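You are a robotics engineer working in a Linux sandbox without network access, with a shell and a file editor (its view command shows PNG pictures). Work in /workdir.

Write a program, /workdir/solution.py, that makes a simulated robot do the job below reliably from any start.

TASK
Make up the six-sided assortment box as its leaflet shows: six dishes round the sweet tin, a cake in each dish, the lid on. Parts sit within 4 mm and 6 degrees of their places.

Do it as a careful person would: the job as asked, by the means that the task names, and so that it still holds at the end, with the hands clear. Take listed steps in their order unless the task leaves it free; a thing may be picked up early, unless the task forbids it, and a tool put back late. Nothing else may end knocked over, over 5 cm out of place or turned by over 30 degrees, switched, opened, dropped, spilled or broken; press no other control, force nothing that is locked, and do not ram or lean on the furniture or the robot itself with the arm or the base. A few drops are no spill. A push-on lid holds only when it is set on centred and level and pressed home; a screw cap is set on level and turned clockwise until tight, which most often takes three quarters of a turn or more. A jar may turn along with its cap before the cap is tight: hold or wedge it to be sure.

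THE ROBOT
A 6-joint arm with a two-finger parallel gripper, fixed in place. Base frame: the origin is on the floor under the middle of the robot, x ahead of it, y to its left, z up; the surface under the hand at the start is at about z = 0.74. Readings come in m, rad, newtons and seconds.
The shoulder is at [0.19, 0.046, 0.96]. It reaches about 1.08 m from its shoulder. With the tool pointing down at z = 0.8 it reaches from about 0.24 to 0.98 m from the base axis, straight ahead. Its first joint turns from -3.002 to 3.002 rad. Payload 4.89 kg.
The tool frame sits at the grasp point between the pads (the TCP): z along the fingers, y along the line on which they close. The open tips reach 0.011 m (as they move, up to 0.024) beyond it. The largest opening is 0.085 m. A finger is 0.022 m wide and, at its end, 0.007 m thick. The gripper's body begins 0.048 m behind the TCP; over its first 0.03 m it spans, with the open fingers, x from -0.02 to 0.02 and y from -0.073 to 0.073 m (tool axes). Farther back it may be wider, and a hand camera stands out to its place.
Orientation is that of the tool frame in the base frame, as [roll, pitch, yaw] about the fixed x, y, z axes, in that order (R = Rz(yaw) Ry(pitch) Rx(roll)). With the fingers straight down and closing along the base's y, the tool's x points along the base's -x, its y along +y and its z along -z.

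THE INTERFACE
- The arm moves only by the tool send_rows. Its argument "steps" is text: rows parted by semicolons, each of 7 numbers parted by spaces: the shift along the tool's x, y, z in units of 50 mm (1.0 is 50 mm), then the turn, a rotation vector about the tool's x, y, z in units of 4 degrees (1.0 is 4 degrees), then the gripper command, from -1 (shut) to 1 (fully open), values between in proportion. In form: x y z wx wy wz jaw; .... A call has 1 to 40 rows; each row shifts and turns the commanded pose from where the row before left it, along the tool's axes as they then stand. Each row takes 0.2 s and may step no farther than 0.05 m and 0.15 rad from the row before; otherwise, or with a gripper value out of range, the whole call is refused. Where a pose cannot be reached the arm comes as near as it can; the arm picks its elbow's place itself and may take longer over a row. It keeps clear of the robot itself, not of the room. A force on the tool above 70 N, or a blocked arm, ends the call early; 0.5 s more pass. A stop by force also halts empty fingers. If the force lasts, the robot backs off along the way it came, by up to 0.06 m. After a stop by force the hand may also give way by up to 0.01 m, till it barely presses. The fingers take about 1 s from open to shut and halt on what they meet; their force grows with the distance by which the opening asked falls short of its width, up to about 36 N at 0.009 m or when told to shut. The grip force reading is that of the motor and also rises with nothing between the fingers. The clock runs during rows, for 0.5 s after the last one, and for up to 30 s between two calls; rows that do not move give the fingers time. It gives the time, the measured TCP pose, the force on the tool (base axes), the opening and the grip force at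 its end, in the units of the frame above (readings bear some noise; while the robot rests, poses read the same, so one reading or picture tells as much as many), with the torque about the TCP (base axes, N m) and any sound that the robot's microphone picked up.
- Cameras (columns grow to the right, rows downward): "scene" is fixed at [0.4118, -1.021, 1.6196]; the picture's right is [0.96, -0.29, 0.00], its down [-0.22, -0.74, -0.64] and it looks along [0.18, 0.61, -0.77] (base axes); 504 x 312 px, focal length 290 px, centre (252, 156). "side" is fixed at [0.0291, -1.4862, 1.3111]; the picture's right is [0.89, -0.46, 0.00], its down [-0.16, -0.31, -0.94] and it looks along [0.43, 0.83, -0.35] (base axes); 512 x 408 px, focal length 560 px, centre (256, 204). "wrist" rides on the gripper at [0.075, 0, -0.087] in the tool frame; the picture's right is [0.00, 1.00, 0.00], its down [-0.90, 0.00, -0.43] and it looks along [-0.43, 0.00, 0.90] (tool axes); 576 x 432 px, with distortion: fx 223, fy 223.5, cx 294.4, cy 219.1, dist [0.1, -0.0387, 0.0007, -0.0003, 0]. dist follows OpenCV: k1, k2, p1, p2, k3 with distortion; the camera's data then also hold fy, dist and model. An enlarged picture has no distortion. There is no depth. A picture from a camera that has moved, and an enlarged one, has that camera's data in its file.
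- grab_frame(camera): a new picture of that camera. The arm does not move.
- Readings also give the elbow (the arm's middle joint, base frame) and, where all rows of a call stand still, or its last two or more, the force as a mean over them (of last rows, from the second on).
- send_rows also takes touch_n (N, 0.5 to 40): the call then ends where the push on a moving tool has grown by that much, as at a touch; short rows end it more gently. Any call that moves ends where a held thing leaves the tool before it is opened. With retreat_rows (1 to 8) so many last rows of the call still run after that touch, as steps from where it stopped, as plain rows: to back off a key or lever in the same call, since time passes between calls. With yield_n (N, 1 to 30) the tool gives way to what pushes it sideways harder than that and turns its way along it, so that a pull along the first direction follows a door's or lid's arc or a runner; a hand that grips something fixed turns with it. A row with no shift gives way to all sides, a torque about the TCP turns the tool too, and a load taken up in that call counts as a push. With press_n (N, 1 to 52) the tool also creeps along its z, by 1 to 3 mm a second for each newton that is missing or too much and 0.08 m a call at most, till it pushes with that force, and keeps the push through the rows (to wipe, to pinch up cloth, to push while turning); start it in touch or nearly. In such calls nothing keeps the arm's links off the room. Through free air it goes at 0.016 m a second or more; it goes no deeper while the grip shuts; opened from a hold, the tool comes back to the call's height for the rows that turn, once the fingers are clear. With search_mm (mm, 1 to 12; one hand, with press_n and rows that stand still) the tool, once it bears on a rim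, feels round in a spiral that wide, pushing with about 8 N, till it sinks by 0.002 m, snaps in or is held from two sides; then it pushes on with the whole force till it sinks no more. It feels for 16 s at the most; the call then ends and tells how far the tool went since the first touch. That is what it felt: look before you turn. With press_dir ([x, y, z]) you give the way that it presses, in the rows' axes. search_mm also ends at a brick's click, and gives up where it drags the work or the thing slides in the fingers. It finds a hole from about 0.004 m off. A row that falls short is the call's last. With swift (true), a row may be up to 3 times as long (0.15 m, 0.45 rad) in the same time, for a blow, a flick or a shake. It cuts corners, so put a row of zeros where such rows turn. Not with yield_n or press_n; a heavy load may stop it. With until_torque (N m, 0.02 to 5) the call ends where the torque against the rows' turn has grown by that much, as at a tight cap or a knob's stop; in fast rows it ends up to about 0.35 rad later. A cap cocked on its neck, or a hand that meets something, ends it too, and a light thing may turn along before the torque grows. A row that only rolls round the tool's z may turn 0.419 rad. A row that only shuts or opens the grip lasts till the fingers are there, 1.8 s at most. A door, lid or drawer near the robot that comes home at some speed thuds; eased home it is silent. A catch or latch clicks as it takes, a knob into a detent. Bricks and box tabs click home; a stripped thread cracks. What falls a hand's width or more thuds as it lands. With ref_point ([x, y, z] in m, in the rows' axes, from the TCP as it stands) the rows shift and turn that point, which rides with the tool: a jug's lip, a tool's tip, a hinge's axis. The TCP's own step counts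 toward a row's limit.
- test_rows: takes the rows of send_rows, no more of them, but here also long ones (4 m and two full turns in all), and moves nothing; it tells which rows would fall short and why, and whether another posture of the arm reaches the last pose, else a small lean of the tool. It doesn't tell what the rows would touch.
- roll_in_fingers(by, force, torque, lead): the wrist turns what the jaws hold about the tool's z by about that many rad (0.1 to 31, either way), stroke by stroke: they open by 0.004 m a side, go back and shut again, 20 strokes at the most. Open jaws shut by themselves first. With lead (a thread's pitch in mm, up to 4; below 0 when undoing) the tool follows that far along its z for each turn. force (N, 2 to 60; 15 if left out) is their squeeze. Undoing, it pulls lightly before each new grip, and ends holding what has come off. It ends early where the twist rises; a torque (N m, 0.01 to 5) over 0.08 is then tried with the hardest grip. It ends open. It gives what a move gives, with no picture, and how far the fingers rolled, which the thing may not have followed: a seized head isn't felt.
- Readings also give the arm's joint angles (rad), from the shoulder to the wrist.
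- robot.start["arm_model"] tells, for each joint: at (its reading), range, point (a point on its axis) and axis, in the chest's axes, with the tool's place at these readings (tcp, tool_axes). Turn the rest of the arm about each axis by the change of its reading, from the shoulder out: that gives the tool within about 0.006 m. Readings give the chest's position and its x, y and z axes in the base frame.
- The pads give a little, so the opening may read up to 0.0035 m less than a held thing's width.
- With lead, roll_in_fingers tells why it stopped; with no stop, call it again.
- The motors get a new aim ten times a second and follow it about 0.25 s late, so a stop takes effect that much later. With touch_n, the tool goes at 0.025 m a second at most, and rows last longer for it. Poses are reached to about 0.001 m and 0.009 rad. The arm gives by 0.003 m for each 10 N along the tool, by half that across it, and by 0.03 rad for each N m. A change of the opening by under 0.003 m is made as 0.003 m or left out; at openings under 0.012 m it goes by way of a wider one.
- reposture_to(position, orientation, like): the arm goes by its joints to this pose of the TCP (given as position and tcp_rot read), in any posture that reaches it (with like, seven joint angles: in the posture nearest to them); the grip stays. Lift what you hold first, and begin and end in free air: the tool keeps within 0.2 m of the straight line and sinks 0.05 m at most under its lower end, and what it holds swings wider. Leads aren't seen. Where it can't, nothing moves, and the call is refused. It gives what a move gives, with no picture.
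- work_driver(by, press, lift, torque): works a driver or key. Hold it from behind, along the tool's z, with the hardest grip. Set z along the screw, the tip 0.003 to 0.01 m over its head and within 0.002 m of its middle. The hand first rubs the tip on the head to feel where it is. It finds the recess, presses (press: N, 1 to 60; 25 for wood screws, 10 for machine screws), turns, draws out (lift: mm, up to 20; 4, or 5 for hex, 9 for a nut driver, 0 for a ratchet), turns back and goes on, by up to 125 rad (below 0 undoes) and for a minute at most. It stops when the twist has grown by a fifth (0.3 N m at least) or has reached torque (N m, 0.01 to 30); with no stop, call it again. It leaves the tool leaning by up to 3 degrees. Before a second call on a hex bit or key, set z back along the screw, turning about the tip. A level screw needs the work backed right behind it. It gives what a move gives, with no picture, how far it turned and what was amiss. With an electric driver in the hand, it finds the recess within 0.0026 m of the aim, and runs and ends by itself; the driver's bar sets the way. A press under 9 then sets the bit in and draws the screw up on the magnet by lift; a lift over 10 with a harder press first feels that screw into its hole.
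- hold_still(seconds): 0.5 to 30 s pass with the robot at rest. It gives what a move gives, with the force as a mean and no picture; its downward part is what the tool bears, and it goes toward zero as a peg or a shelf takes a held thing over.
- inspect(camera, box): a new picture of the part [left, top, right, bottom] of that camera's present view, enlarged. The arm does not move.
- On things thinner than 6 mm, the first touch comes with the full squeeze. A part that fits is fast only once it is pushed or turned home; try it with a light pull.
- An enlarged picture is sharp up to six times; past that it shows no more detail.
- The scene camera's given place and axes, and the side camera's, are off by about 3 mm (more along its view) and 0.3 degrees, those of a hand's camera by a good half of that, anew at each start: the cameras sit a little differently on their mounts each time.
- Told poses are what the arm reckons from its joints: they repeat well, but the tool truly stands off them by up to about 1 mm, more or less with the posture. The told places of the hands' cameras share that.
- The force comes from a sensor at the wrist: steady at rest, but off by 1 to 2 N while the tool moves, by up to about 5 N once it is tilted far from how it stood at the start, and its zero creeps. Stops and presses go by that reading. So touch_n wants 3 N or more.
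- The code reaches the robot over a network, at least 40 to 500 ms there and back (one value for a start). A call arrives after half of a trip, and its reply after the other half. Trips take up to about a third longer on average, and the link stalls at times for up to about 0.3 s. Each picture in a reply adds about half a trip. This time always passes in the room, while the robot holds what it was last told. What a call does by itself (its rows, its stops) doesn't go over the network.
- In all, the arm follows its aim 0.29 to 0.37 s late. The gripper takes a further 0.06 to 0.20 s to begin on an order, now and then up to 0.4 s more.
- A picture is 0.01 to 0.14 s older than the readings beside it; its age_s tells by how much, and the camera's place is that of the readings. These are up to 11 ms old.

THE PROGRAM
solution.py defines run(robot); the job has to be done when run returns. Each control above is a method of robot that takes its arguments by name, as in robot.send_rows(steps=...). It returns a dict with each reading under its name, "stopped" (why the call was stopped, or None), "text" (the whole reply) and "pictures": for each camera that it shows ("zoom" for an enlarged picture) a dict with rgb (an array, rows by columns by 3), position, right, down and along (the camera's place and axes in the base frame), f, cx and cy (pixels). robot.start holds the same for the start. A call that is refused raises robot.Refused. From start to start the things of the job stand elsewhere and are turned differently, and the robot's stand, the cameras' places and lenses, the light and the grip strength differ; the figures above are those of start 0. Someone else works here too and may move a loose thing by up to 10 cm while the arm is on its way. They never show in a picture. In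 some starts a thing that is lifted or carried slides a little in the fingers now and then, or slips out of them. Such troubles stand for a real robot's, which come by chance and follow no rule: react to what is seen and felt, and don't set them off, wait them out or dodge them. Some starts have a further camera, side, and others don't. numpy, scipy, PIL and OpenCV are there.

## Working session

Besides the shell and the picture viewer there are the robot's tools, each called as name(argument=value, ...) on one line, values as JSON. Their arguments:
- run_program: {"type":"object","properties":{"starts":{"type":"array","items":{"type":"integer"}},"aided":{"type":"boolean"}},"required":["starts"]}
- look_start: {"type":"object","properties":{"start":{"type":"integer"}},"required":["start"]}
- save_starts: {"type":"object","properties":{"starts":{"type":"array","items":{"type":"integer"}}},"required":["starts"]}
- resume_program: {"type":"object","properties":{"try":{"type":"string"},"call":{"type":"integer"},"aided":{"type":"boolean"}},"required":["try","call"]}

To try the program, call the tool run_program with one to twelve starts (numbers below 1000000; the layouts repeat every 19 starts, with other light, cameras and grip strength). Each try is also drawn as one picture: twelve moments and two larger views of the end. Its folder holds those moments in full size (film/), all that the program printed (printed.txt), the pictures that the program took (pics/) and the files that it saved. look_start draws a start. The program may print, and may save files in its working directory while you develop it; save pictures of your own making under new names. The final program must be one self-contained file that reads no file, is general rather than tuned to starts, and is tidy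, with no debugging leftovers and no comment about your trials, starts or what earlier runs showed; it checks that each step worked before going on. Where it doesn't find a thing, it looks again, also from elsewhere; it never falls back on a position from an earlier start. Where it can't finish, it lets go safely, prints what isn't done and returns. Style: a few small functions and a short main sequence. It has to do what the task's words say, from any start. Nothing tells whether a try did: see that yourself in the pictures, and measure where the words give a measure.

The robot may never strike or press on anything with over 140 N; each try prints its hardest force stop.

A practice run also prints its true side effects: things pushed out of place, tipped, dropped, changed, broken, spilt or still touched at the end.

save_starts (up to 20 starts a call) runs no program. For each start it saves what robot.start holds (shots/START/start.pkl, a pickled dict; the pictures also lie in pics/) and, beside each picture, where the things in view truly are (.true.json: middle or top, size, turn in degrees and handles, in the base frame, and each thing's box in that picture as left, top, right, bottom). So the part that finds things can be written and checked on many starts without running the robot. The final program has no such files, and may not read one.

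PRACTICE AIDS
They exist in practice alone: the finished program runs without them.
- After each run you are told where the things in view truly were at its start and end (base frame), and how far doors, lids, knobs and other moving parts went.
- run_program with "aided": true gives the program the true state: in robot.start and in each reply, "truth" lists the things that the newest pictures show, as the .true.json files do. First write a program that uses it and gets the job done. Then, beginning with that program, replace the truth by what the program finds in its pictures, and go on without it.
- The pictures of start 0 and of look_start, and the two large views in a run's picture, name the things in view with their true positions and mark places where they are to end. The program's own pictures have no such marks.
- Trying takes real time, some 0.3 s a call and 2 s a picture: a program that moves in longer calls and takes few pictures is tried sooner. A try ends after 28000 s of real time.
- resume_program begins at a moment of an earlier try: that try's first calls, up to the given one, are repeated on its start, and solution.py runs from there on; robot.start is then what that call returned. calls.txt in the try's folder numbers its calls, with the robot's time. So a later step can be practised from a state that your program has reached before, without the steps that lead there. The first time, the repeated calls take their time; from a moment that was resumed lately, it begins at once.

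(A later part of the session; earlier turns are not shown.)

run_program(starts=[48,49,50,51,52,53,54,55,56,57])

```text
start 48: the program ran to its end; ended at 677 s after 390 calls; force stops 0; side effects: none; picture: runs/040_start48/film.png
truly, at the start (base frame, m): assortment box base middle [0.763, 0.049, 0.752], turned -89.0 degrees; wedge dish middle [0.518, 0.314, 0.749], turned -10.0 degrees; wedge dish middle [0.474, 0.44, 0.749], turned 177.0 degrees; wedge dish middle [0.678, 0.276, 0.749], turned 111.0 degrees; wedge dish middle [0.658, 0.445, 0.749], turned -28.0 degrees; wedge dish middle [0.838, 0.282, 0.749], turned -95.0 degrees; wedge dish middle [0.946, 0.442, 0.749], turned 142.0 degrees; lotus cake middle [0.573, 0.159, 0.755], turned 121.0 degrees; mung bean cake middle [0.469, -0.017, 0.755], turned -169.0 degrees; taro cake middle [0.497, 0.22, 0.755], turned -123.0 degrees; lotus cake middle [0.389, -0.231, 0.755], turned -159.0 degrees; mung bean cake middle [0.459, 0.058, 0.755], turned 48.0 degrees; taro cake middle [0.462, -0.096, 0.755], turned 140.0 degrees; round sweet tin middle [0.661, -0.388, 0.762], turned -104.0 degrees; assortment box lid middle [0.792, -0.269, 0.778], turned -65.0 degrees; cake board middle [0.582, -0.16, 0.743], turned -90.0 degrees
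truly, at the end (base frame, m): assortment box base middle [0.763, 0.05, 0.752], turned -89.0 degrees; wedge dish middle [0.727, 0.109, 0.754], turned 31.0 degrees; wedge dish middle [0.73, -0.012, 0.754], turned 151.0 degrees; wedge dish middle [0.833, 0.052, 0.754], turned -89.0 degrees; wedge dish middle [0.693, 0.048, 0.754], turned 91.0 degrees; wedge dish middle [0.797, 0.111, 0.754], turned -29.0 degrees; wedge dish middle [0.799, -0.01, 0.754], turned -149.0 degrees; lotus cake middle [0.839, 0.051, 0.764], turned 91.0 degrees; mung bean cake middle [0.728, -0.016, 0.764], turned -149.0 degrees; taro cake middle [0.725, 0.114, 0.764], turned -150.0 degrees; lotus cake middle [0.689, 0.048, 0.764], turned -148.0 degrees; mung bean cake middle [0.8, 0.116, 0.764], turned 32.0 degrees; taro cake middle [0.803, -0.014, 0.764], turned 151.0 degrees; round sweet tin middle [0.763, 0.05, 0.767], turned -103.0 degrees; assortment box lid middle [0.763, 0.049, 0.79], turned -89.0 degrees; assortment box leaflet middle [1.0, 0.121, 0.873], turned -89.0 degrees

start 49: the program ran to its end; ended at 839 s after 429 calls; force stops 0; side effects: none; picture: runs/040_start49/film.png
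truly, at the start (base frame, m): assortment box base middle [0.767, -0.408, 0.752], turned -85.0 degrees; wedge dish middle [0.569, -0.175, 0.749], turned -171.0 degrees; wedge dish middle [0.595, -0.018, 0.749], turned 97.0 degrees; wedge dish middle [0.72, -0.17, 0.749], turned 84.0 degrees; wedge dish middle [0.736, 0.0, 0.749], turned -100.0 degrees; wedge dish middle [0.825, -0.171, 0.749], turned -83.0 degrees; wedge dish middle [0.98, -0.042, 0.749], turned 165.0 degrees; lotus cake middle [0.489, -0.479, 0.755], turned 57.0 degrees; mung bean cake middle [0.479, -0.402, 0.755], turned 89.0 degrees; taro cake middle [0.591, -0.3, 0.755], turned 35.0 degrees; lotus cake middle [0.395, -0.604, 0.755], turned -60.0 degrees; mung bean cake middle [0.471, -0.336, 0.755], turned 80.0 degrees; taro cake middle [0.556, -0.599, 0.761], turned 39.0 degrees; round sweet tin middle [0.698, -0.699, 0.762], turned -114.0 degrees; assortment box lid middle [0.78, -0.685, 0.778], turned -60.0 degrees; cake board middle [0.582, -0.61, 0.743], turned -90.0 degrees
truly, at the end (base frame, m): assortment box base middle [0.767, -0.406, 0.752], turned -85.0 degrees; wedge dish middle [0.727, -0.349, 0.754], turned 35.0 degrees; wedge dish middle [0.697, -0.411, 0.754], turned 95.0 degrees; wedge dish middle [0.796, -0.343, 0.754], turned -25.0 degrees; wedge dish middle [0.736, -0.469, 0.754], turned 155.0 degrees; wedge dish middle [0.836, -0.401, 0.754], turned -85.0 degrees; wedge dish middle [0.806, -0.464, 0.754], turned -145.0 degrees; lotus cake middle [0.841, -0.399, 0.764], turned 35.0 degrees; mung bean cake middle [0.799, -0.338, 0.764], turned 96.0 degrees; taro cake middle [0.723, -0.344, 0.764], turned 35.0 degrees; lotus cake middle [0.693, -0.413, 0.764], turned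 -85.0 degrees; mung bean cake middle [0.736, -0.474, 0.764], turned 94.0 degrees; taro cake middle [0.808, -0.467, 0.764], turned 35.0 degrees; round sweet tin middle [0.767, -0.405, 0.767], turned -109.0 degrees; assortment box lid middle [0.767, -0.406, 0.79], turned -85.0 degrees; cake board middle [0.582, -0.61, 0.743], turned -90.0 degrees
Part 10: the move was stopped: stopped in row 5: the held thing left the tool; the commanded pose is now the measured one.
Part 10: the move was stopped: stopped in row 5: the held thing left the tool; the commanded pose is now the measured one.

start 50: the program ran to its end; ended at 864 s after 493 calls; force stops 0; side effects: none; picture: runs/040_start50/film.png
truly, at the start (base frame, m): assortment box base middle [0.759, 0.036, 0.752], turned -87.0 degrees; wedge dish middle [0.508, 0.334, 0.749], turned -1.0 degrees; wedge dish middle [0.521, 0.485, 0.749], turned 172.0 degrees; wedge dish middle [0.952, 0.389, 0.749], turned 52.0 degrees; wedge dish middle [0.656, 0.349, 0.749], turned -102.0 degrees; wedge dish middle [0.779, 0.27, 0.749], turned -92.0 degrees; wedge dish middle [0.795, 0.448, 0.749], turned 110.0 degrees; lotus cake middle [0.509, -0.3, 0.755], turned -145.0 degrees; mung bean cake middle [0.486, -0.207, 0.755], turned 97.0 degrees; taro cake middle [0.571, -0.117, 0.761], turned -173.0 degrees; lotus cake middle [0.464, -0.021, 0.755], turned 25.0 degrees; mung bean cake middle [0.584, 0.178, 0.755], turned -72.0 degrees; taro cake middle [0.399, -0.331, 0.755], turned 131.0 degrees; round sweet tin middle [0.765, -0.302, 0.762], turned -121.0 degrees; assortment box lid middle [0.78, -0.235, 0.778], turned -60.0 degrees; cake board middle [0.582, -0.16, 0.743], turned -90.0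 degrees
truly, at the end (base frame, m): assortment box base middle [0.76, 0.036, 0.752], turned -87.0 degrees; wedge dish middle [0.722, 0.095, 0.754], turned 33.0 degrees; wedge dish middle [0.69, 0.034, 0.754], turned 93.0 degrees; wedge dish middle [0.798, -0.023, 0.754], turned -147.0 degrees; wedge dish middle [0.793, 0.097, 0.754], turned -27.0 degrees; wedge dish middle [0.83, 0.038, 0.754], turned -87.0 degrees; wedge dish middle [0.727, -0.026, 0.754], turned 153.0 degrees; lotus cake middle [0.686, 0.032, 0.764], turned -148.0 degrees; mung bean cake middle [0.725, -0.032, 0.764], turned 94.0 degrees; taro cake middle [0.72, 0.099, 0.764], turned -148.0 degrees; lotus cake middle [0.836, 0.04, 0.764], turned 32.0 degrees; mung bean cake middle [0.796, 0.102, 0.764], turned -87.0 degrees; taro cake middle [0.801, -0.027, 0.764], turned 152.0 degrees; round sweet tin middle [0.76, 0.036, 0.767], turned -118.0 degrees; assortment box lid middle [0.76, 0.035, 0.79], turned -87.0 degrees; cake board middle [0.582, -0.16, 0.743], turned -90.0 degrees
Part 5: the dish no longer lies where it was.

start 51: the program ran to its end; ended at 584 s after 351 calls; force stops 0; side effects: none; picture: runs/040_start51/film.png
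truly, at the start (base frame, m): assortment box base middle [0.775, 0.099, 0.752], turned -88.0 degrees; wedge dish middle [0.548, 0.327, 0.749], turned -170.0 degrees; wedge dish middle [0.591, 0.472, 0.749], turned -63.0 degrees; wedge dish middle [0.723, 0.319, 0.749], turned 86.0 degrees; wedge dish middle [0.711, 0.492, 0.749], turned -88.0 degrees; wedge dish middle [0.827, 0.327, 0.749], turned -91.0 degrees; wedge dish middle [0.852, 0.502, 0.749], turned 55.0 degrees; lotus cake middle [0.57, 0.206, 0.755], turned -12.0 degrees; mung bean cake middle [0.454, -0.001, 0.755], turned 130.0 degrees; taro cake middle [0.592, 0.1, 0.761], turned 117.0 degrees; lotus cake middle [0.446, -0.119, 0.755], turned -24.0 degrees; mung bean cake middle [0.56, -0.147, 0.761], turned 148.0 degrees; taro cake middle [0.408, -0.267, 0.755], turned 129.0 degrees; round sweet tin middle [0.749, -0.34, 0.762], turned -72.0 degrees; assortment box lid middle [0.78, -0.185, 0.778], turned -60.0 degrees
truly, at the end (base frame, m): assortment box base middle [0.775, 0.1, 0.752], turned -88.0 degrees; wedge dish middle [0.739, 0.16, 0.754], turned 32.0 degrees; wedge dish middle [0.742, 0.038, 0.754], turned 152.0 degrees; wedge dish middle [0.845, 0.104, 0.754], turned -88.0 degrees; wedge dish middle [0.705, 0.099, 0.754], turned 92.0 degrees; wedge dish middle [0.808, 0.162, 0.754], turned -28.0 degrees; wedge dish middle [0.813, 0.041, 0.754], turned -148.0 degrees; lotus cake middle [0.851, 0.103, 0.764], turned 33.0 degrees; mung bean cake middle [0.809, 0.166, 0.764], turned 91.0 degrees; taro cake middle [0.736, 0.164, 0.764], turned 91.0 degrees; lotus cake middle [0.701, 0.097, 0.764], turned -29.0 degrees; mung bean cake middle [0.74, 0.033, 0.764], turned 151.0 degrees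; taro cake middle [0.815, 0.036, 0.764], turned 153.0 degrees; round sweet tin middle [0.776, 0.1, 0.767], turned -70.0 degrees; assortment box lid middle [0.776, 0.1, 0.79], turned -88.0 degrees; cake board middle [0.582, -0.11, 0.743], turned -90.0 degrees

start 52: the program ran to its end; ended at 902 s after 472 calls; force stops 0; side effects: none; picture: runs/040_start52/film.png
truly, at the start (base frame, m): assortment box base middle [0.756, -0.033, 0.752], turned -90.0 degrees; wedge dish middle [0.611, 0.193, 0.749], turned -94.0 degrees; wedge dish middle [0.464, 0.33, 0.749], turned 137.0 degrees; wedge dish middle [0.928, 0.365, 0.749], turned -74.0 degrees; wedge dish middle [0.715, 0.362, 0.749], turned 87.0 degrees; wedge dish middle [0.769, 0.223, 0.749], turned -160.0 degrees; wedge dish middle [0.819, 0.38, 0.749], turned 93.0 degrees; lotus cake middle [0.502, -0.049, 0.755], turned 112.0 degrees; mung bean cake middle [0.434, -0.216, 0.755], turned 84.0 degrees; taro cake middle [0.491, 0.051, 0.755], turned -73.0 degrees; lotus cake middle [0.49, -0.129, 0.755], turned 84.0 degrees; mung bean cake middle [0.476, -0.357, 0.755], turned -124.0 degrees; taro cake middle [0.472, -0.504, 0.755], turned -46.0 degrees; round sweet tin middle [0.781, -0.314, 0.762], turned -106.0 degrees; assortment box lid middle [0.78, -0.285, 0.778], turned -60.0 degrees; cake board middle [0.582, -0.21, 0.743], turned -90.0 degrees
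truly, at the end (base frame, m): assortment box base middle [0.759, -0.035, 0.752], turned -91.0 degrees; wedge dish middle [0.795, 0.025, 0.754], turned -31.0 degrees; wedge dish middle [0.689, -0.033, 0.754], turned 89.0 degrees; wedge dish middle [0.793, -0.096, 0.754], turned -151.0 degrees; wedge dish middle [0.724, 0.026, 0.754], turned 29.0 degrees; wedge dish middle [0.829, -0.037, 0.754], turned -91.0 degrees; wedge dish middle [0.722, -0.094, 0.754], turned 149.0 degrees; lotus cake middle [0.835, -0.036, 0.764], turned 89.0 degrees; mung bean cake middle [0.799, 0.029, 0.764], turned 91.0 degrees; taro cake middle [0.722, 0.03, 0.764], turned -91.0 degrees; lotus cake middle [0.684, -0.034, 0.764], turned 90.0 degrees; mung bean cake middle [0.72, -0.1, 0.764], turned -90.0 degrees; taro cake middle [0.796, -0.1, 0.764], turned -29.0 degrees; round sweet tin middle [0.758, -0.034, 0.767], turned -111.0 degrees; assortment box lid middle [0.759, -0.036, 0.79], turned -31.0 degrees; cake board middle [0.582, -0.21, 0.743], turned -90.0 degrees
Part 2: the dish no longer lies where it was.
Part 7: the move was stopped: stopped in row 7: the held thing left the tool; the commanded pose is now the measured one.
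Part 10: the move was stopped: stopped in row 4: the held thing left the tool; the commanded pose is now the measured one.

start 53: the program ran to its end; ended at 1189 s after 525 calls; force stops 0; side effects: none; picture: runs/040_start53/film.png
truly, at the start (base frame, m): assortment box base middle [0.815, 0.027, 0.752], turned -88.0 degrees; wedge dish middle [0.592, 0.255, 0.749], turned -154.0 degrees; wedge dish middle [0.542, 0.405, 0.749], turned 139.0 degrees; wedge dish middle [0.731, 0.261, 0.749], turned 91.0 degrees; wedge dish middle [0.757, 0.468, 0.749], turned -89.0 degrees; wedge dish middle [0.869, 0.287, 0.749], turned -85.0 degrees; wedge dish middle [1.0, 0.394, 0.749], turned -102.0 degrees; lotus cake middle [0.469, -0.099, 0.755], turned 51.0 degrees; mung bean cake middle [0.632, -0.274, 0.761], turned -90.0 degrees; taro cake middle [0.504, -0.017, 0.755], turned -131.0 degrees; lotus cake middle [0.63, 0.075, 0.759], turned -80.0 degrees; mung bean cake middle [0.539, 0.103, 0.755], turned 104.0 degrees; taro cake middle [0.478, -0.313, 0.755], turned -158.0 degrees; round sweet tin middle [0.442, -0.202, 0.762], turned -83.0 degrees; assortment box lid middle [0.83, -0.235, 0.778], turned -60.0 degrees; cake board middle [0.632, -0.16, 0.743], turned -90.0 degrees
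truly, at the end (base frame, m): assortment box base middle [0.814, 0.028, 0.752], turned -89.0 degrees; wedge dish middle [0.849, 0.089, 0.754], turned -29.0 degrees; wedge dish middle [0.778, 0.087, 0.754], turned 31.0 degrees; wedge dish middle [0.884, 0.03, 0.754], turned -89.0 degrees; wedge dish middle [0.78, -0.033, 0.754], turned 151.0 degrees; wedge dish middle [0.744, 0.027, 0.754], turned 91.0 degrees; wedge dish middle [1.1, 0.392, 0.749], turned -102.0 degrees; lotus cake middle [0.469, -0.099, 0.755], turned 51.0 degrees; mung bean cake middle [0.632, -0.274, 0.761], turned -90.0 degrees; taro cake middle [0.504, -0.017, 0.755], turned -131.0 degrees; lotus cake middle [0.63, 0.075, 0.759], turned -80.0 degrees; mung bean cake middle [0.539, 0.103, 0.755], turned 104.0 degrees; taro cake middle [0.478, -0.313, 0.755], turned -158.0 degrees; round sweet tin middle [0.442, -0.202, 0.762], turned -83.0 degrees; assortment box lid middle [0.83, -0.235, 0.778], turned -60.0 degrees
Part 6: the dish no longer lies where it was.
Part 6: the dish cannot be moved aside.
Part 6: the dish cannot be moved aside.
Part 6: the dish cannot be moved aside.
Part 6: the dish cannot be moved aside.
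Part 6: the dish cannot be moved aside.
Part 6: the dish cannot be moved aside.
Part 6: the dish cannot be moved aside.
Part 6: the dish cannot be moved aside.
Part 6: the dish cannot be moved aside.
Part 6: the dish cannot be moved aside.
Part 6: the dish cannot be moved aside.
Part 6: the dish cannot be moved aside.
Part 6: the dish cannot be moved aside.
Not done: the dish could not be put in its place. Still to pack: dish, tin, lotus, mung, taro, lotus, mung, taro, lid

start 54: the program ran to its end; ended at 743 s after 429 calls; force stops 0; side effects: none; picture: runs/040_start54/film.png
truly, at the start (base frame, m): assortment box base middle [0.774, -0.315, 0.752], turned -90.0 degrees; wedge dish middle [0.482, 0.016, 0.749], turned -95.0 degrees; wedge dish middle [0.592, -0.008, 0.749], turned -85.0 degrees; wedge dish middle [0.708, -0.076, 0.749], turned 73.0 degrees; wedge dish middle [0.714, 0.087, 0.749], turned -102.0 degrees; wedge dish middle [0.856, -0.055, 0.749], turned -86.0 degrees; wedge dish middle [0.923, 0.117, 0.749], turned 123.0 degrees; lotus cake middle [0.565, -0.144, 0.755], turned 59.0 degrees; mung bean cake middle [0.449, -0.34, 0.755], turned -77.0 degrees; taro cake middle [0.506, -0.229, 0.755], turned -98.0 degrees; lotus cake middle [0.549, -0.349, 0.76], turned -118.0 degrees; mung bean cake middle [0.572, -0.623, 0.761], turned -109.0 degrees; taro cake middle [0.543, -0.702, 0.759], turned 139.0 degrees; round sweet tin middle [0.73, -0.634, 0.762], turned -94.0 degrees; assortment box lid middle [0.78, -0.585, 0.778], turned -60.0 degrees
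truly, at the end (base frame, m): assortment box base middle [0.772, -0.314, 0.752], turned -90.0 degrees; wedge dish middle [0.702, -0.314, 0.754], turned 90.0 degrees; wedge dish middle [0.736, -0.254, 0.754], turned 30.0 degrees; wedge dish middle [0.807, -0.254, 0.754], turned -30.0 degrees; wedge dish middle [0.736, -0.375, 0.754], turned 150.0 degrees; wedge dish middle [0.842, -0.314, 0.754], turned -90.0 degrees; wedge dish middle [0.807, -0.375, 0.754], turned -150.0 degrees; lotus cake middle [0.698, -0.314, 0.764], turned 31.0 degrees; mung bean cake middle [0.81, -0.25, 0.764], turned -90.0 degrees; taro cake middle [0.735, -0.249, 0.764], turned -89.0 degrees; lotus cake middle [0.847, -0.314, 0.764], turned -89.0 degrees; mung bean cake middle [0.736, -0.379, 0.764], turned -90.0 degrees; taro cake middle [0.811, -0.379, 0.764], turned 91.0 degrees; round sweet tin middle [0.772, -0.314, 0.767], turned -93.0 degrees; assortment box lid middle [0.772, -0.314, 0.79], turned -90.0 degrees; cake board middle [0.582, -0.51, 0.743], turned -90.0 degrees

start 55: the program ran to its end; ended at 694 s after 416 calls; force stops 0; side effects: none; picture: runs/040_start55/film.png
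truly, at the start (base frame, m): assortment box base middle [0.757, -0.12, 0.752], turned -94.0 degrees; wedge dish middle [0.545, 0.137, 0.749], turned -10.0 degrees; wedge dish middle [0.465, 0.288, 0.749], turned 133.0 degrees; wedge dish middle [0.697, 0.147, 0.749], turned 104.0 degrees; wedge dish middle [0.687, 0.32, 0.749], turned -180.0 degrees; wedge dish middle [0.843, 0.132, 0.749], turned -93.0 degrees; wedge dish middle [0.881, 0.294, 0.749], turned -155.0 degrees; lotus cake middle [0.575, -0.088, 0.761], turned 95.0 degrees; mung bean cake middle [0.509, -0.175, 0.755], turned -8.0 degrees; taro cake middle [0.582, 0.041, 0.755], turned 44.0 degrees; lotus cake middle [0.462, -0.245, 0.755], turned 152.0 degrees; mung bean cake middle [0.449, -0.012, 0.755], turned 153.0 degrees; taro cake middle [0.49, -0.355, 0.755], turned 36.0 degrees; round sweet tin middle [0.493, -0.564, 0.762], turned 31.0 degrees; assortment box lid middle [0.78, -0.385, 0.778], turned -60.0 degrees; cake board middle [0.582, -0.31, 0.743], turned -90.0 degrees
truly, at the end (base frame, m): assortment box base middle [0.757, -0.119, 0.752], turned -94.0 degrees; wedge dish middle [0.726, -0.056, 0.754], turned 26.0 degrees; wedge dish middle [0.717, -0.176, 0.754], turned 146.0 degrees; wedge dish middle [0.797, -0.061, 0.754], turned -34.0 degrees; wedge dish middle [0.687, -0.113, 0.754], turned 86.0 degrees; wedge dish middle [0.826, -0.125, 0.754], turned -95.0 degrees; wedge dish middle [0.787, -0.182, 0.754], turned -154.0 degrees; lotus cake middle [0.833, -0.124, 0.764], turned 85.0 degrees; mung bean cake middle [0.799, -0.056, 0.764], turned 25.0 degrees; taro cake middle [0.724, -0.051, 0.764], turned 26.0 degrees; lotus cake middle [0.683, -0.113, 0.764], turned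 146.0 degrees; mung bean cake middle [0.715, -0.18, 0.764], turned 146.0 degrees; taro cake middle [0.789, -0.185, 0.764], turned 25.0 degrees; round sweet tin middle [0.757, -0.117, 0.767], turned 27.0 degrees; assortment box lid middle [0.757, -0.119, 0.79], turned -34.0 degrees; cake board middle [0.582, -0.31, 0.743], turned -90.0 degrees
Part 14: the lid no longer lies where it was.

start 56: the program ran to its end; ended at 922 s after 470 calls; force stops 0; side effects: none; picture: runs/040_start56/film.png
truly, at the start (base frame, m): assortment box base middle [0.768, -0.408, 0.752], turned -87.0 degrees; wedge dish middle [0.447, -0.235, 0.749], turned 135.0 degrees; wedge dish middle [0.708, 0.0, 0.749], turned 127.0 degrees; wedge dish middle [0.659, -0.181, 0.749], turned 81.0 degrees; wedge dish middle [0.506, 0.018, 0.749], turned -84.0 degrees; wedge dish middle [0.834, -0.159, 0.749], turned -90.0 degrees; wedge dish middle [0.939, -0.058, 0.749], turned 83.0 degrees; lotus cake middle [0.572, -0.496, 0.761], turned -101.0 degrees; mung bean cake middle [0.487, -0.841, 0.755], turned -144.0 degrees; taro cake middle [0.471, -0.386, 0.755], turned 79.0 degrees; lotus cake middle [0.565, -0.656, 0.761], turned -16.0 degrees; mung bean cake middle [0.549, -0.58, 0.76], turned 150.0 degrees; taro cake middle [0.411, -0.624, 0.755], turned -10.0 degrees; round sweet tin middle [0.774, -0.705, 0.762], turned -104.0 degrees; assortment box lid middle [0.779, -0.701, 0.778], turned -61.0 degrees; cake board middle [0.582, -0.61, 0.743], turned -90.0 degrees
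truly, at the end (base frame, m): assortment box base middle [0.767, -0.408, 0.752], turned -87.0 degrees; wedge dish middle [0.731, -0.349, 0.754], turned 33.0 degrees; wedge dish middle [0.697, -0.412, 0.754], turned 93.0 degrees; wedge dish middle [0.799, -0.346, 0.754], turned -27.0 degrees; wedge dish middle [0.735, -0.471, 0.754], turned 153.0 degrees; wedge dish middle [0.837, -0.406, 0.754], turned -87.0 degrees; wedge dish middle [0.804, -0.468, 0.754], turned -147.0 degrees; lotus cake middle [0.841, -0.405, 0.764], turned -87.0 degrees; mung bean cake middle [0.733, -0.476, 0.764], turned 154.0 degrees; taro cake middle [0.727, -0.346, 0.764], turned 94.0 degrees; lotus cake middle [0.693, -0.413, 0.764], turned -27.0 degrees; mung bean cake middle [0.802, -0.343, 0.764], turned -148.0 degrees; taro cake middle [0.808, -0.473, 0.764], turned -28.0 degrees; round sweet tin middle [0.766, -0.408, 0.767], turned -101.0 degrees; assortment box lid middle [0.767, -0.408, 0.79], turned -87.0 degrees; cake board middle [0.582, -0.61, 0.743], turned -90.0 degrees
Part 7: the move was stopped: stopped in row 5: the held thing left the tool; the commanded pose is now the measured one.

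start 57: the program ran to its end; ended at 792 s after 416 calls; force stops 0; side effects: none; picture: runs/040_start57/film.png
truly, at the start (base frame, m): assortment box base middle [0.811, -0.381, 0.752], turned -94.0 degrees; wedge dish middle [0.597, -0.171, 0.749], turned 66.0 degrees; wedge dish middle [0.528, 0.0, 0.749], turned 147.0 degrees; wedge dish middle [0.733, -0.123, 0.749], turned 84.0 degrees; wedge dish middle [0.719, 0.049, 0.749], turned -70.0 degrees; wedge dish middle [0.89, -0.146, 0.749], turned -79.0 degrees; wedge dish middle [0.87, 0.008, 0.749], turned 106.0 degrees; lotus cake middle [0.583, -0.328, 0.755], turned 160.0 degrees; mung bean cake middle [0.531, -0.761, 0.755], turned -84.0 degrees; taro cake middle [0.497, -0.364, 0.755], turned -162.0 degrees; lotus cake middle [0.61, -0.439, 0.761], turned 158.0 degrees; mung bean cake middle [0.478, -0.48, 0.755], turned -153.0 degrees; taro cake middle [0.522, -0.678, 0.755], turned -97.0 degrees; round sweet tin middle [0.83, -0.674, 0.762], turned -88.0 degrees; assortment box lid middle [0.83, -0.635, 0.778], turned -60.0 degrees; flat sweet carton middle [0.79, 0.22, 0.785], turned 0.0 degrees
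truly, at the end (base frame, m): assortment box base middle [0.812, -0.379, 0.752], turned -95.0 degrees; wedge dish middle [0.784, -0.316, 0.754], turned 25.0 degrees; wedge dish middle [0.841, -0.443, 0.754], turned -155.0 degrees; wedge dish middle [0.882, -0.384, 0.754], turned -95.0 degrees; wedge dish middle [0.771, -0.436, 0.754], turned 145.0 degrees; wedge dish middle [0.853, -0.322, 0.754], turned -35.0 degrees; wedge dish middle [0.743, -0.372, 0.754], turned 85.0 degrees; lotus cake middle [0.738, -0.373, 0.764], turned 145.0 degrees; mung bean cake middle [0.77, -0.442, 0.764], turned -95.0 degrees; taro cake middle [0.781, -0.312, 0.764], turned -155.0 degrees; lotus cake middle [0.888, -0.387, 0.764], turned 145.0 degrees; mung bean cake middle [0.855, -0.319, 0.764], turned -155.0 degrees; taro cake middle [0.844, -0.448, 0.764], turned -94.0 degrees; round sweet tin middle [0.812, -0.38, 0.767], turned -93.0 degrees; assortment box lid middle [0.813, -0.379, 0.79], turned -35.0 degrees; cake board middle [0.632, -0.56, 0.743], turned -90.0 degrees
Part 1: the dish no longer lies where it was.
```

```bash
cd /workdir && cmp solution.py dev/final_040.py && wc -l src/* && cat src/e_steps.py
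```

```text
  178 src/a_shapes.py
  387 src/b_vision.py
  203 src/c_arm.py
  292 src/d_bench.py
  337 src/e_steps.py
 1397 total


# ---------------------------------------------------------------- picking and placing

# Height of the fingertips over the part's foot; openings to come down with, to hold with and to let go with.
Grip = namedtuple('Grip', 'tips wide shut loose')
# A lying part with no room at its flanks is cornered, and is taken by its ends.
GRIPS = {'dish': Grip(0.0065, 0.026, 0.0, 0.015),
         'lid': Grip(0.055, 0.055, 0.018, 0.042),
         'tin': Grip(0.027, 0.080, 0.053, 0.070),
         'lying tin': Grip(0.019, 0.080, 0.053, 0.070),
         'cornered tin': Grip(0.030, 0.064, 0.039, 0.056),
         'cup': Grip(0.007, 0.056, 0.040, 0.052),
         **{cake: Grip(0.018, 0.060, 0.040, 0.052) for cake in CAKES},
         **{f'lying {cake}': Grip(0.011, 0.060, 0.040, 0.052) for cake in CAKES},
         **{f'cornered {cake}': Grip(0.018, 0.048, 0.0285, 0.040) for cake in CAKES}}
CARRY = 0.045           # a carried part's height over the table
TOUCH = 4.0             # newtons
PAD = 0.006             # from a fingertip to the middle of what it holds
LEANS = (0, 0.12, -0.12, 0.24, -0.24, 0.36, -0.36, 0.48, -0.48, 0.6, -0.6, 0.72, -0.72, -0.84)


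def holds(thing, makeshift):
    """Poses for taking the part, each with a cost. Makeshift ones only serve to move it aside: a dish
    goes into the box by its short wall, and a part that has fallen over is turned back by a deep hold."""
    grip = GRIPS[thing.kind]
    headings = TURNS[6::12] if 'cornered' in thing.kind else TURNS[::12] if thing.lying else TURNS - thing.yaw
    higher = [0.0072] if thing.lying else [0.011] if thing.kind == 'cup' else []
    spots = [(UP * z, heading, 0.0, 400 * z) for heading in headings for z in [0] + makeshift * higher]
    if thing.kind == 'dish':
        spots = []
        for wall, normal in enumerate(side_normals(WEDGE)):
            middle = (WEDGE[wall] + WEDGE[wall - 3]) / 2 - normal * (WALL / 2 + 0.0008)
            for along, side in itertools.product([0] if wall == 2 else makeshift * [-0.02, 0, 0.02], (-1, 1)):
                heading = math.atan2(normal[1], normal[0]) + side * math.pi / 2
                spots.append((middle + along * np.cross(UP, normal), heading, side * FLARE, 30 * abs(along)))
    for (point, heading, roll, cost), lean in itertools.product(spots, LEANS):
        pad = Pose(point + UP * (grip.tips + PAD + 0.011 * abs(math.sin(lean))), heading, lean, roll)
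        yield Pose.of(thing.place(pad.p + pad.R[:, 2] * (PAD - tip_reach(grip.shut))), thing.R @ pad.R), cost


def pose_for(held, goal):
    """The pose of the hand that brings the held part to the goal."""
    R = goal.R @ held.R.T
    return Pose.of(goal.p - R @ held.p, R)


def plan(bench, thing, goals, makeshift=False):
    """The best hold on the part, with the one of the goals to take it to. None if nothing works."""
    grip, obstacles, others = GRIPS[thing.kind], bench.obstacles(), bench.obstacles(thing)
    shutting = np.concatenate([hand_spheres(gap) for gap in np.linspace(grip.shut, grip.wide, 4)])

    def awkwardness(pose, gap):
        reachable = pose.reachable(0.006) and pose.shifted(UP * 0.06).reachable()
        if not reachable or (room := obstacles.clearance(pose, hand_spheres(gap))) < 0.0005:
            return math.inf
        blocks = sum(apart(pose.p, other.p) < 0.01 and np.trace(pose.R.T @ other.R) > 2.8 for other in bench.blocked)
        return 6 * abs(pose.lean) + 12 * abs(pose.roll) + 400 * max(0, 0.008 - room) + 3 * blocks

    best, least = None, math.inf
    takes = [(cost + awkwardness(take, grip.wide) + 0.15 * abs(take.heading - bench.arm.pose.heading), take)
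             for take, cost in holds(thing, makeshift) if others.clearance(take, shutting) > 0]
    for first, take in sorted(takes, key=lambda entry: entry[0]):
        held = thing.seen_from(take)
        for goal in goals if first < least else []:
            put = pose_for(held, goal)
            cost = first + awkwardness(put, grip.loose) + 0.3 * abs(put.heading - take.heading)
            if cost < least:
                best, least = (take, goal), cost
    return best


def in_fingers(bench, view=None):
    """Whether the held part is still there. A cake is held too lightly to be felt, so it is looked at."""
    thing = bench.held.carried(bench.arm)
    if thing.name in SOFT:
        return seems_there(view or bench.view(thing.body(0.012)), thing.nudged([0, 0, -0.004, 0, 0, 0]))
    return bench.arm.holds_something()


def fit_held(view, guesses, spread, reaches, pads, trust):
    """The best fit from several guesses. The others must agree better than the first by trust."""
    fits = [fit([view], guess, spread, reaches, pads) for guess in guesses]
    return max(fits, key=lambda entry: entry[1] + trust * (entry is fits[0]))


def fit_round(view, thing, pads):
    """Fits a round part between the pads, where it was or, if that shows better, where it has slid to."""
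    still, share = fit([view], thing, (1.5, 0.7, 1, 5, 10, 0), pivot=pads)
    if share < 0.55 or math.dist(still.p, thing.p) > 0.0018:
        still, share = thing, 0.6
    slid, better = fit([view], thing._replace(p=thing.p + 0.005 * pads.R[:, 2]), (3, 0.7, 2, 5, 10, 0), COARSE, pads)
    return slid if better > share + 0.1 else still


def see_held(bench, also=()):
    """Checks that the part is still in the fingers and notes how it sits there. Returns the view,
    and whether the part was seen well."""
    arm = bench.arm
    thing, share = bench.held.carried(arm), 1.0
    view = bench.view(np.concatenate([thing.body(0.012), *also]))
    if not in_fingers(bench, view):
        raise Trouble(f'the {thing.kind} is not in the fingers')
    pads = Thing('pads', arm.p + arm.R[:, 2] * (tip_reach(arm.gap) - PAD), arm.R)
    if thing.kind == 'dish':
        guesses = [thing._replace(p=thing.p - UP * slide) for slide in (0, 0.005, 0.01)]
        dish, share = fit_held(view, guesses, (3, 0.5, 1.5, 15, 50, 10), COARSE, pads, 0.1)
        thing = dish if share > 0.55 else thing
    elif thing.kind == 'tin':
        thing = fit_round(view, thing, pads)
    elif thing.kind == 'lid':
        thing = fit_round(view, thing._replace(kind='knob'), pads)._replace(kind='lid')
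        guesses = [thing.turned(yaw) for yaw in (0, -0.08, 0.08)]
        lid, fitting = fit_held(view, guesses, (0, 0, 0, 5, 15, 20), (0.003, 0.001), pads, 0.3)
        thing = lid if fitting > 0.4 else thing
    bench.held = thing.seen_from(arm)
    if thing.kind != 'lid':
        view.hide(thing.body(0.002))
    return view, share > 0.55


def pick_up(bench, thing, take):
    arm, grip = bench.arm, GRIPS[thing.kind]
    target = thing._replace(kind='knob') if thing.kind == 'lid' else thing
    arm.gap = grip.wide
    bench.travel(take.shifted(thing.R[:, 2] * (target.shape.top - grip.tips + 0.014)))
    spread = (1.5, 1.5, 1.5, 15, 15, 10) if thing.kind == 'dish' else (0.6, 0.6, 3, 0, 0, 0)
    seen, share = fit([bench.view(target.body(0.015))], target, spread)
    if share < (0.7 if thing.kind == 'dish' and thing.tilt > 0.02 else 0.25 if thing.lying else 0.45):
        bench.misses.append(thing)
        if bench.missed(thing) < 3:
            raise Trouble(f'the {thing.kind} no longer lies where it was')
        seen = target
    seen = seen._replace(kind=thing.kind)
    take = pose_for(thing.seen_from(take), seen)
    if arm.follow([take], 0.005, touch_n=TOUCH) and arm.p[2] > take.p[2] + 0.002:
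        bench.blocked.append(take)
        raise Trouble(f'the fingers met something on the way to the {thing.kind}')
    arm.grip(grip.shut - 0.001 * (thing.name in SOFT and bench.grips[thing.name, bench.next_step()] > 2))
    bench.grips[thing.name, bench.next_step()] += 1
    if thing.kind == 'dish' and arm.now['finger_gap'] > WALL + 0.0015:
        arm.grip(grip.wide)
        raise Trouble('the fingers caught more than the dish')
    bench.forget(thing)
    bench.held, bench.origin = seen.seen_from(arm), seen
    arm.move([take.shifted(UP * 0.006), take.shifted(UP * max(0.03, TABLE + CARRY - seen.p[2]))], 0.015)
    see_held(bench)


def let_go(bench):
    """Opens the fingers and lifts them clear. Returns the part where it was left."""
    arm = bench.arm
    thing, bench.held = bench.held.carried(arm), None
    bench.note(thing)
    arm.grip(GRIPS[thing.kind].loose)
    arm.move([arm.pose.shifted(UP * 0.045).within_reach()], 0.015)
    return thing


def lower(bench, goal, slack=0.002):
    """Lowers the held part to the goal, feeling for a touch. Tells whether it got there."""
    pose = pose_for(bench.held, goal)
    bench.arm.follow([pose], 0.003, touch_n=TOUCH)
    return bench.arm.p[2] - pose.p[2] < slack


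def free_place(bench, thing):
    """A place for the part on the table that is near, has room and is in easy reach."""
    bench.survey()
    bench.note(thing)
    table, size = bench.table, thing.shape.size
    free = table.bare & (outside(table.outline, table.grid) < 0)
    for other in [bench.base, *bench.loose]:
        free &= outside(other.outline, table.grid) > 0
    room = cv2.distanceTransform(np.uint8(free), cv2.DIST_L2, 5) * table.CELL
    reach = np.linalg.norm((table.grid - SHOULDER)[..., :2], axis=-1)
    cost = (np.linalg.norm(table.grid - thing.p, axis=-1) + 9 * np.maximum(0, size + 0.04 - room)
            + 9 * np.maximum(0, abs(reach - 0.63) - 0.15) + 99 * (room < size + 0.01))
    if cost.min() > 99:
        raise Trouble(f'there is no room to set the {thing.kind} aside')
    return np.array([*table.grid[np.unravel_index(cost.argmin(), cost.shape)][:2], TABLE])


def on_end(goal, rise):
    """A lying part with its top end raised by this angle, far enough for it to drop on its foot."""
    half, radius, _ = goal.shape.outline[1]
    R = goal.R @ turn([0, -rise, 0])
    return Thing(goal.kind, goal.p + UP * (half * math.sin(rise) + radius * math.cos(rise)) - R[:, 2] * radius, R)


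def on_side(cup, place):
    """The ways of tipping a cake that is upside down far enough for it to drop on its side."""
    return [Thing(cup.kind, place + UP * cup.shape.size * math.sin(1.3), turn(1.3 * axis)) for axis in bearing(TURNS)]


def set_aside(bench, thing):
    """Moves a part to a free place. One that has fallen over gets a quarter turn back, if the hand has room."""
    place = free_place(bench, thing)
    goals = [Thing.upright(thing.kind, place, yaw) for yaw in thing.yaw + TURNS[::2]]
    way = None
    if thing.kind == 'cup':
        way = plan(bench, thing, on_side(thing, place))
    if thing.lying:
        way = (plan(bench, thing, [on_end(goal, 1.3) for goal in goals])
               or plan(bench, thing, [on_end(goal, 1.0) for goal in goals]))
        goals = [goal for goal in goals if goal.R[:, 0] @ (SHOULDER - place) > 0.2]
    way = way or plan(bench, thing, goals, makeshift=True)
    if thing.lying and not way:
        bench.note(thing := thing._replace(kind=f'cornered {thing.name}'))
        way = plan(bench, thing, goals, makeshift=True)
    if not way:
        raise Trouble(f'the {thing.kind} cannot be moved aside')
    take, goal = way
    pick_up(bench, thing, take)
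    bench.origin = goal
    bench.travel(pose_for(bench.held, goal).shifted(UP * 0.03))
    see_held(bench)
    lower(bench, goal)
    let_go(bench)
    if thing.lying:
        bench.note(Thing.upright(thing.name, place))
    bench.review()


def roomiest(bench, goal):
    """The dish shifted to where it passes the base's wall and its neighbours with most room."""
    shifts = level_grid((0, 0), 0.003, 0.00025, 0).reshape(-1, 1, 3)
    corners = goal.outline + shifts
    room = -outside(bench.base.place(regular(6, 0.109)), corners).max(1)
    for other in bench.in_box():
        room = np.minimum(room, beyond(other.outline, corners))
    best = (room - 0.05 * np.linalg.norm(shifts[:, 0], axis=1)).argmax()
    return goal._replace(p=goal.p + shifts[best, 0])


def seat(bench, place, step):
    """Brings the held part over its place in the box, and down into it."""
    arm = bench.arm
    for _ in range(4):
        bench.travel(pose_for(bench.held, place.carried(bench.base)).shifted(UP * 0.03))
        view, seen = see_held(bench, [bench.base.body(0.005)])
        base, share = fit([view], bench.base, (1.5, 1.5, 0, 0, 0, 12))
        if share < 0.4 or not seen:
            raise Trouble('the base is not where it was' if seen else f'the {place.kind} hangs askew in the fingers')
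        bench.base = base
        goal = place.carried(base)
        entry = roomiest(bench, goal).nudged([0, 0, 0.0005, 0, 0, 0]) if goal.kind == 'dish' else goal
        arm.move([pose_for(bench.held, entry).shifted(UP * 0.028)])
        if lower(bench, entry, 0.005):
            if goal.kind == 'dish':
                lower(bench, goal.nudged([0.0008, -0.001 * (0 < step < 5), -0.0005, 0, 0, 0]))
            if goal.kind == 'lid':
                arm.send([arm.pose] * 10, press_n=12, press_dir=list(-arm.R[2]))
            return let_go(bench)
        arm.move([arm.pose.shifted(UP * 0.008)])
    bench.blocked.append(arm.pose)
    raise Trouble(f'the {place.kind} does not go down into its place')


def free_hand(bench):
    """Sets down what the fingers still hold, where it came from if they can get there, and lifts them."""
    arm = bench.arm
    if bench.held:
        arm.grip(arm.gap)
        thing = bench.held.carried(arm)
        goal = Thing.upright(thing.kind, [*thing.p[:2], bench.ground(thing.kind, thing.p)], thing.yaw)
        with contextlib.suppress(Trouble):
            if in_fingers(bench):
                bench.travel(pose_for(bench.held, bench.origin).shifted(UP * 0.03))
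                goal = bench.origin
        if in_fingers(bench):
            lower(bench, goal)
            arm.grip(GRIPS[thing.kind].loose)
        bench.held = None
        bench.note(goal)
    arm.follow([arm.pose.shifted(UP * 0.05).within_reach()], 0.02)


# ---------------------------------------------------------------- the job

def move_in(bench, step):
    """One go at a step: clears the way for its part, or finds it in its place already, or packs it."""
    def amiss(part):
        return part.kind == 'cup' or part.name != place.kind and bench.on_box(part)

    place = PLACES[step].carried(bench.base)
    for other in sorted(bench.loose, key=lambda thing: -thing.top):
        if amiss(other) and (other := bench.examine(other)) and amiss(other):
            return set_aside(bench, other)
    thing = bench.find(place)
    place = PLACES[step].carried(bench.base)
    way = None if thing.lying else plan(bench, thing, alike(place))
    lids = [lid for lid in bench.of_kind('lid')
            if lid is not thing and outside(lid.outline, thing.p) < 0.05 * (not way)]
    perched = {'lid': thing.tilt > 0.03, 'dish': bench.on_box(thing) and thing.top > place.top + 0.004}.get(thing.kind)
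    if thing.kind == place.kind != 'lid' and matches(thing, place):
        bench.pack(step, thing)
    elif lids:
        set_aside(bench, bench.find(lids[0]))
    elif not way or perched:
        set_aside(bench, thing)
    else:
        pick_up(bench, thing, way[0])
        bench.pack(step, seat(bench, way[1].seen_from(bench.base), step))
        bench.review(step)


def pack_all(bench):
    """Works through the steps in their order, whatever slips or is moved on the way."""
    goes, upset = Counter(), False
    while (step := bench.next_step()) is not None:
        goes[step] += 1
        if goes[step] > 14:
            raise Trouble(f'the {PLACES[step].kind} could not be put in its place')
        try:
            if upset:
                free_hand(bench)
                bench.review()
            upset = False
            move_in(bench, bench.next_step())
        except Trouble as trouble:
            print(f'Part {step + 1}: {trouble}.')
            upset = True


def run(robot):
    bench = Bench(robot)
    try:
        bench.find_base()
        bench.survey()
        bench.face_leaflet()
        pack_all(bench)
    except Trouble as trouble:
        with contextlib.suppress(Trouble):
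            free_hand(bench)
        print(f'Not done: {trouble}. Still to pack:',
              ', '.join(place.kind for step, place in enumerate(PLACES) if step not in bench.packed))
```

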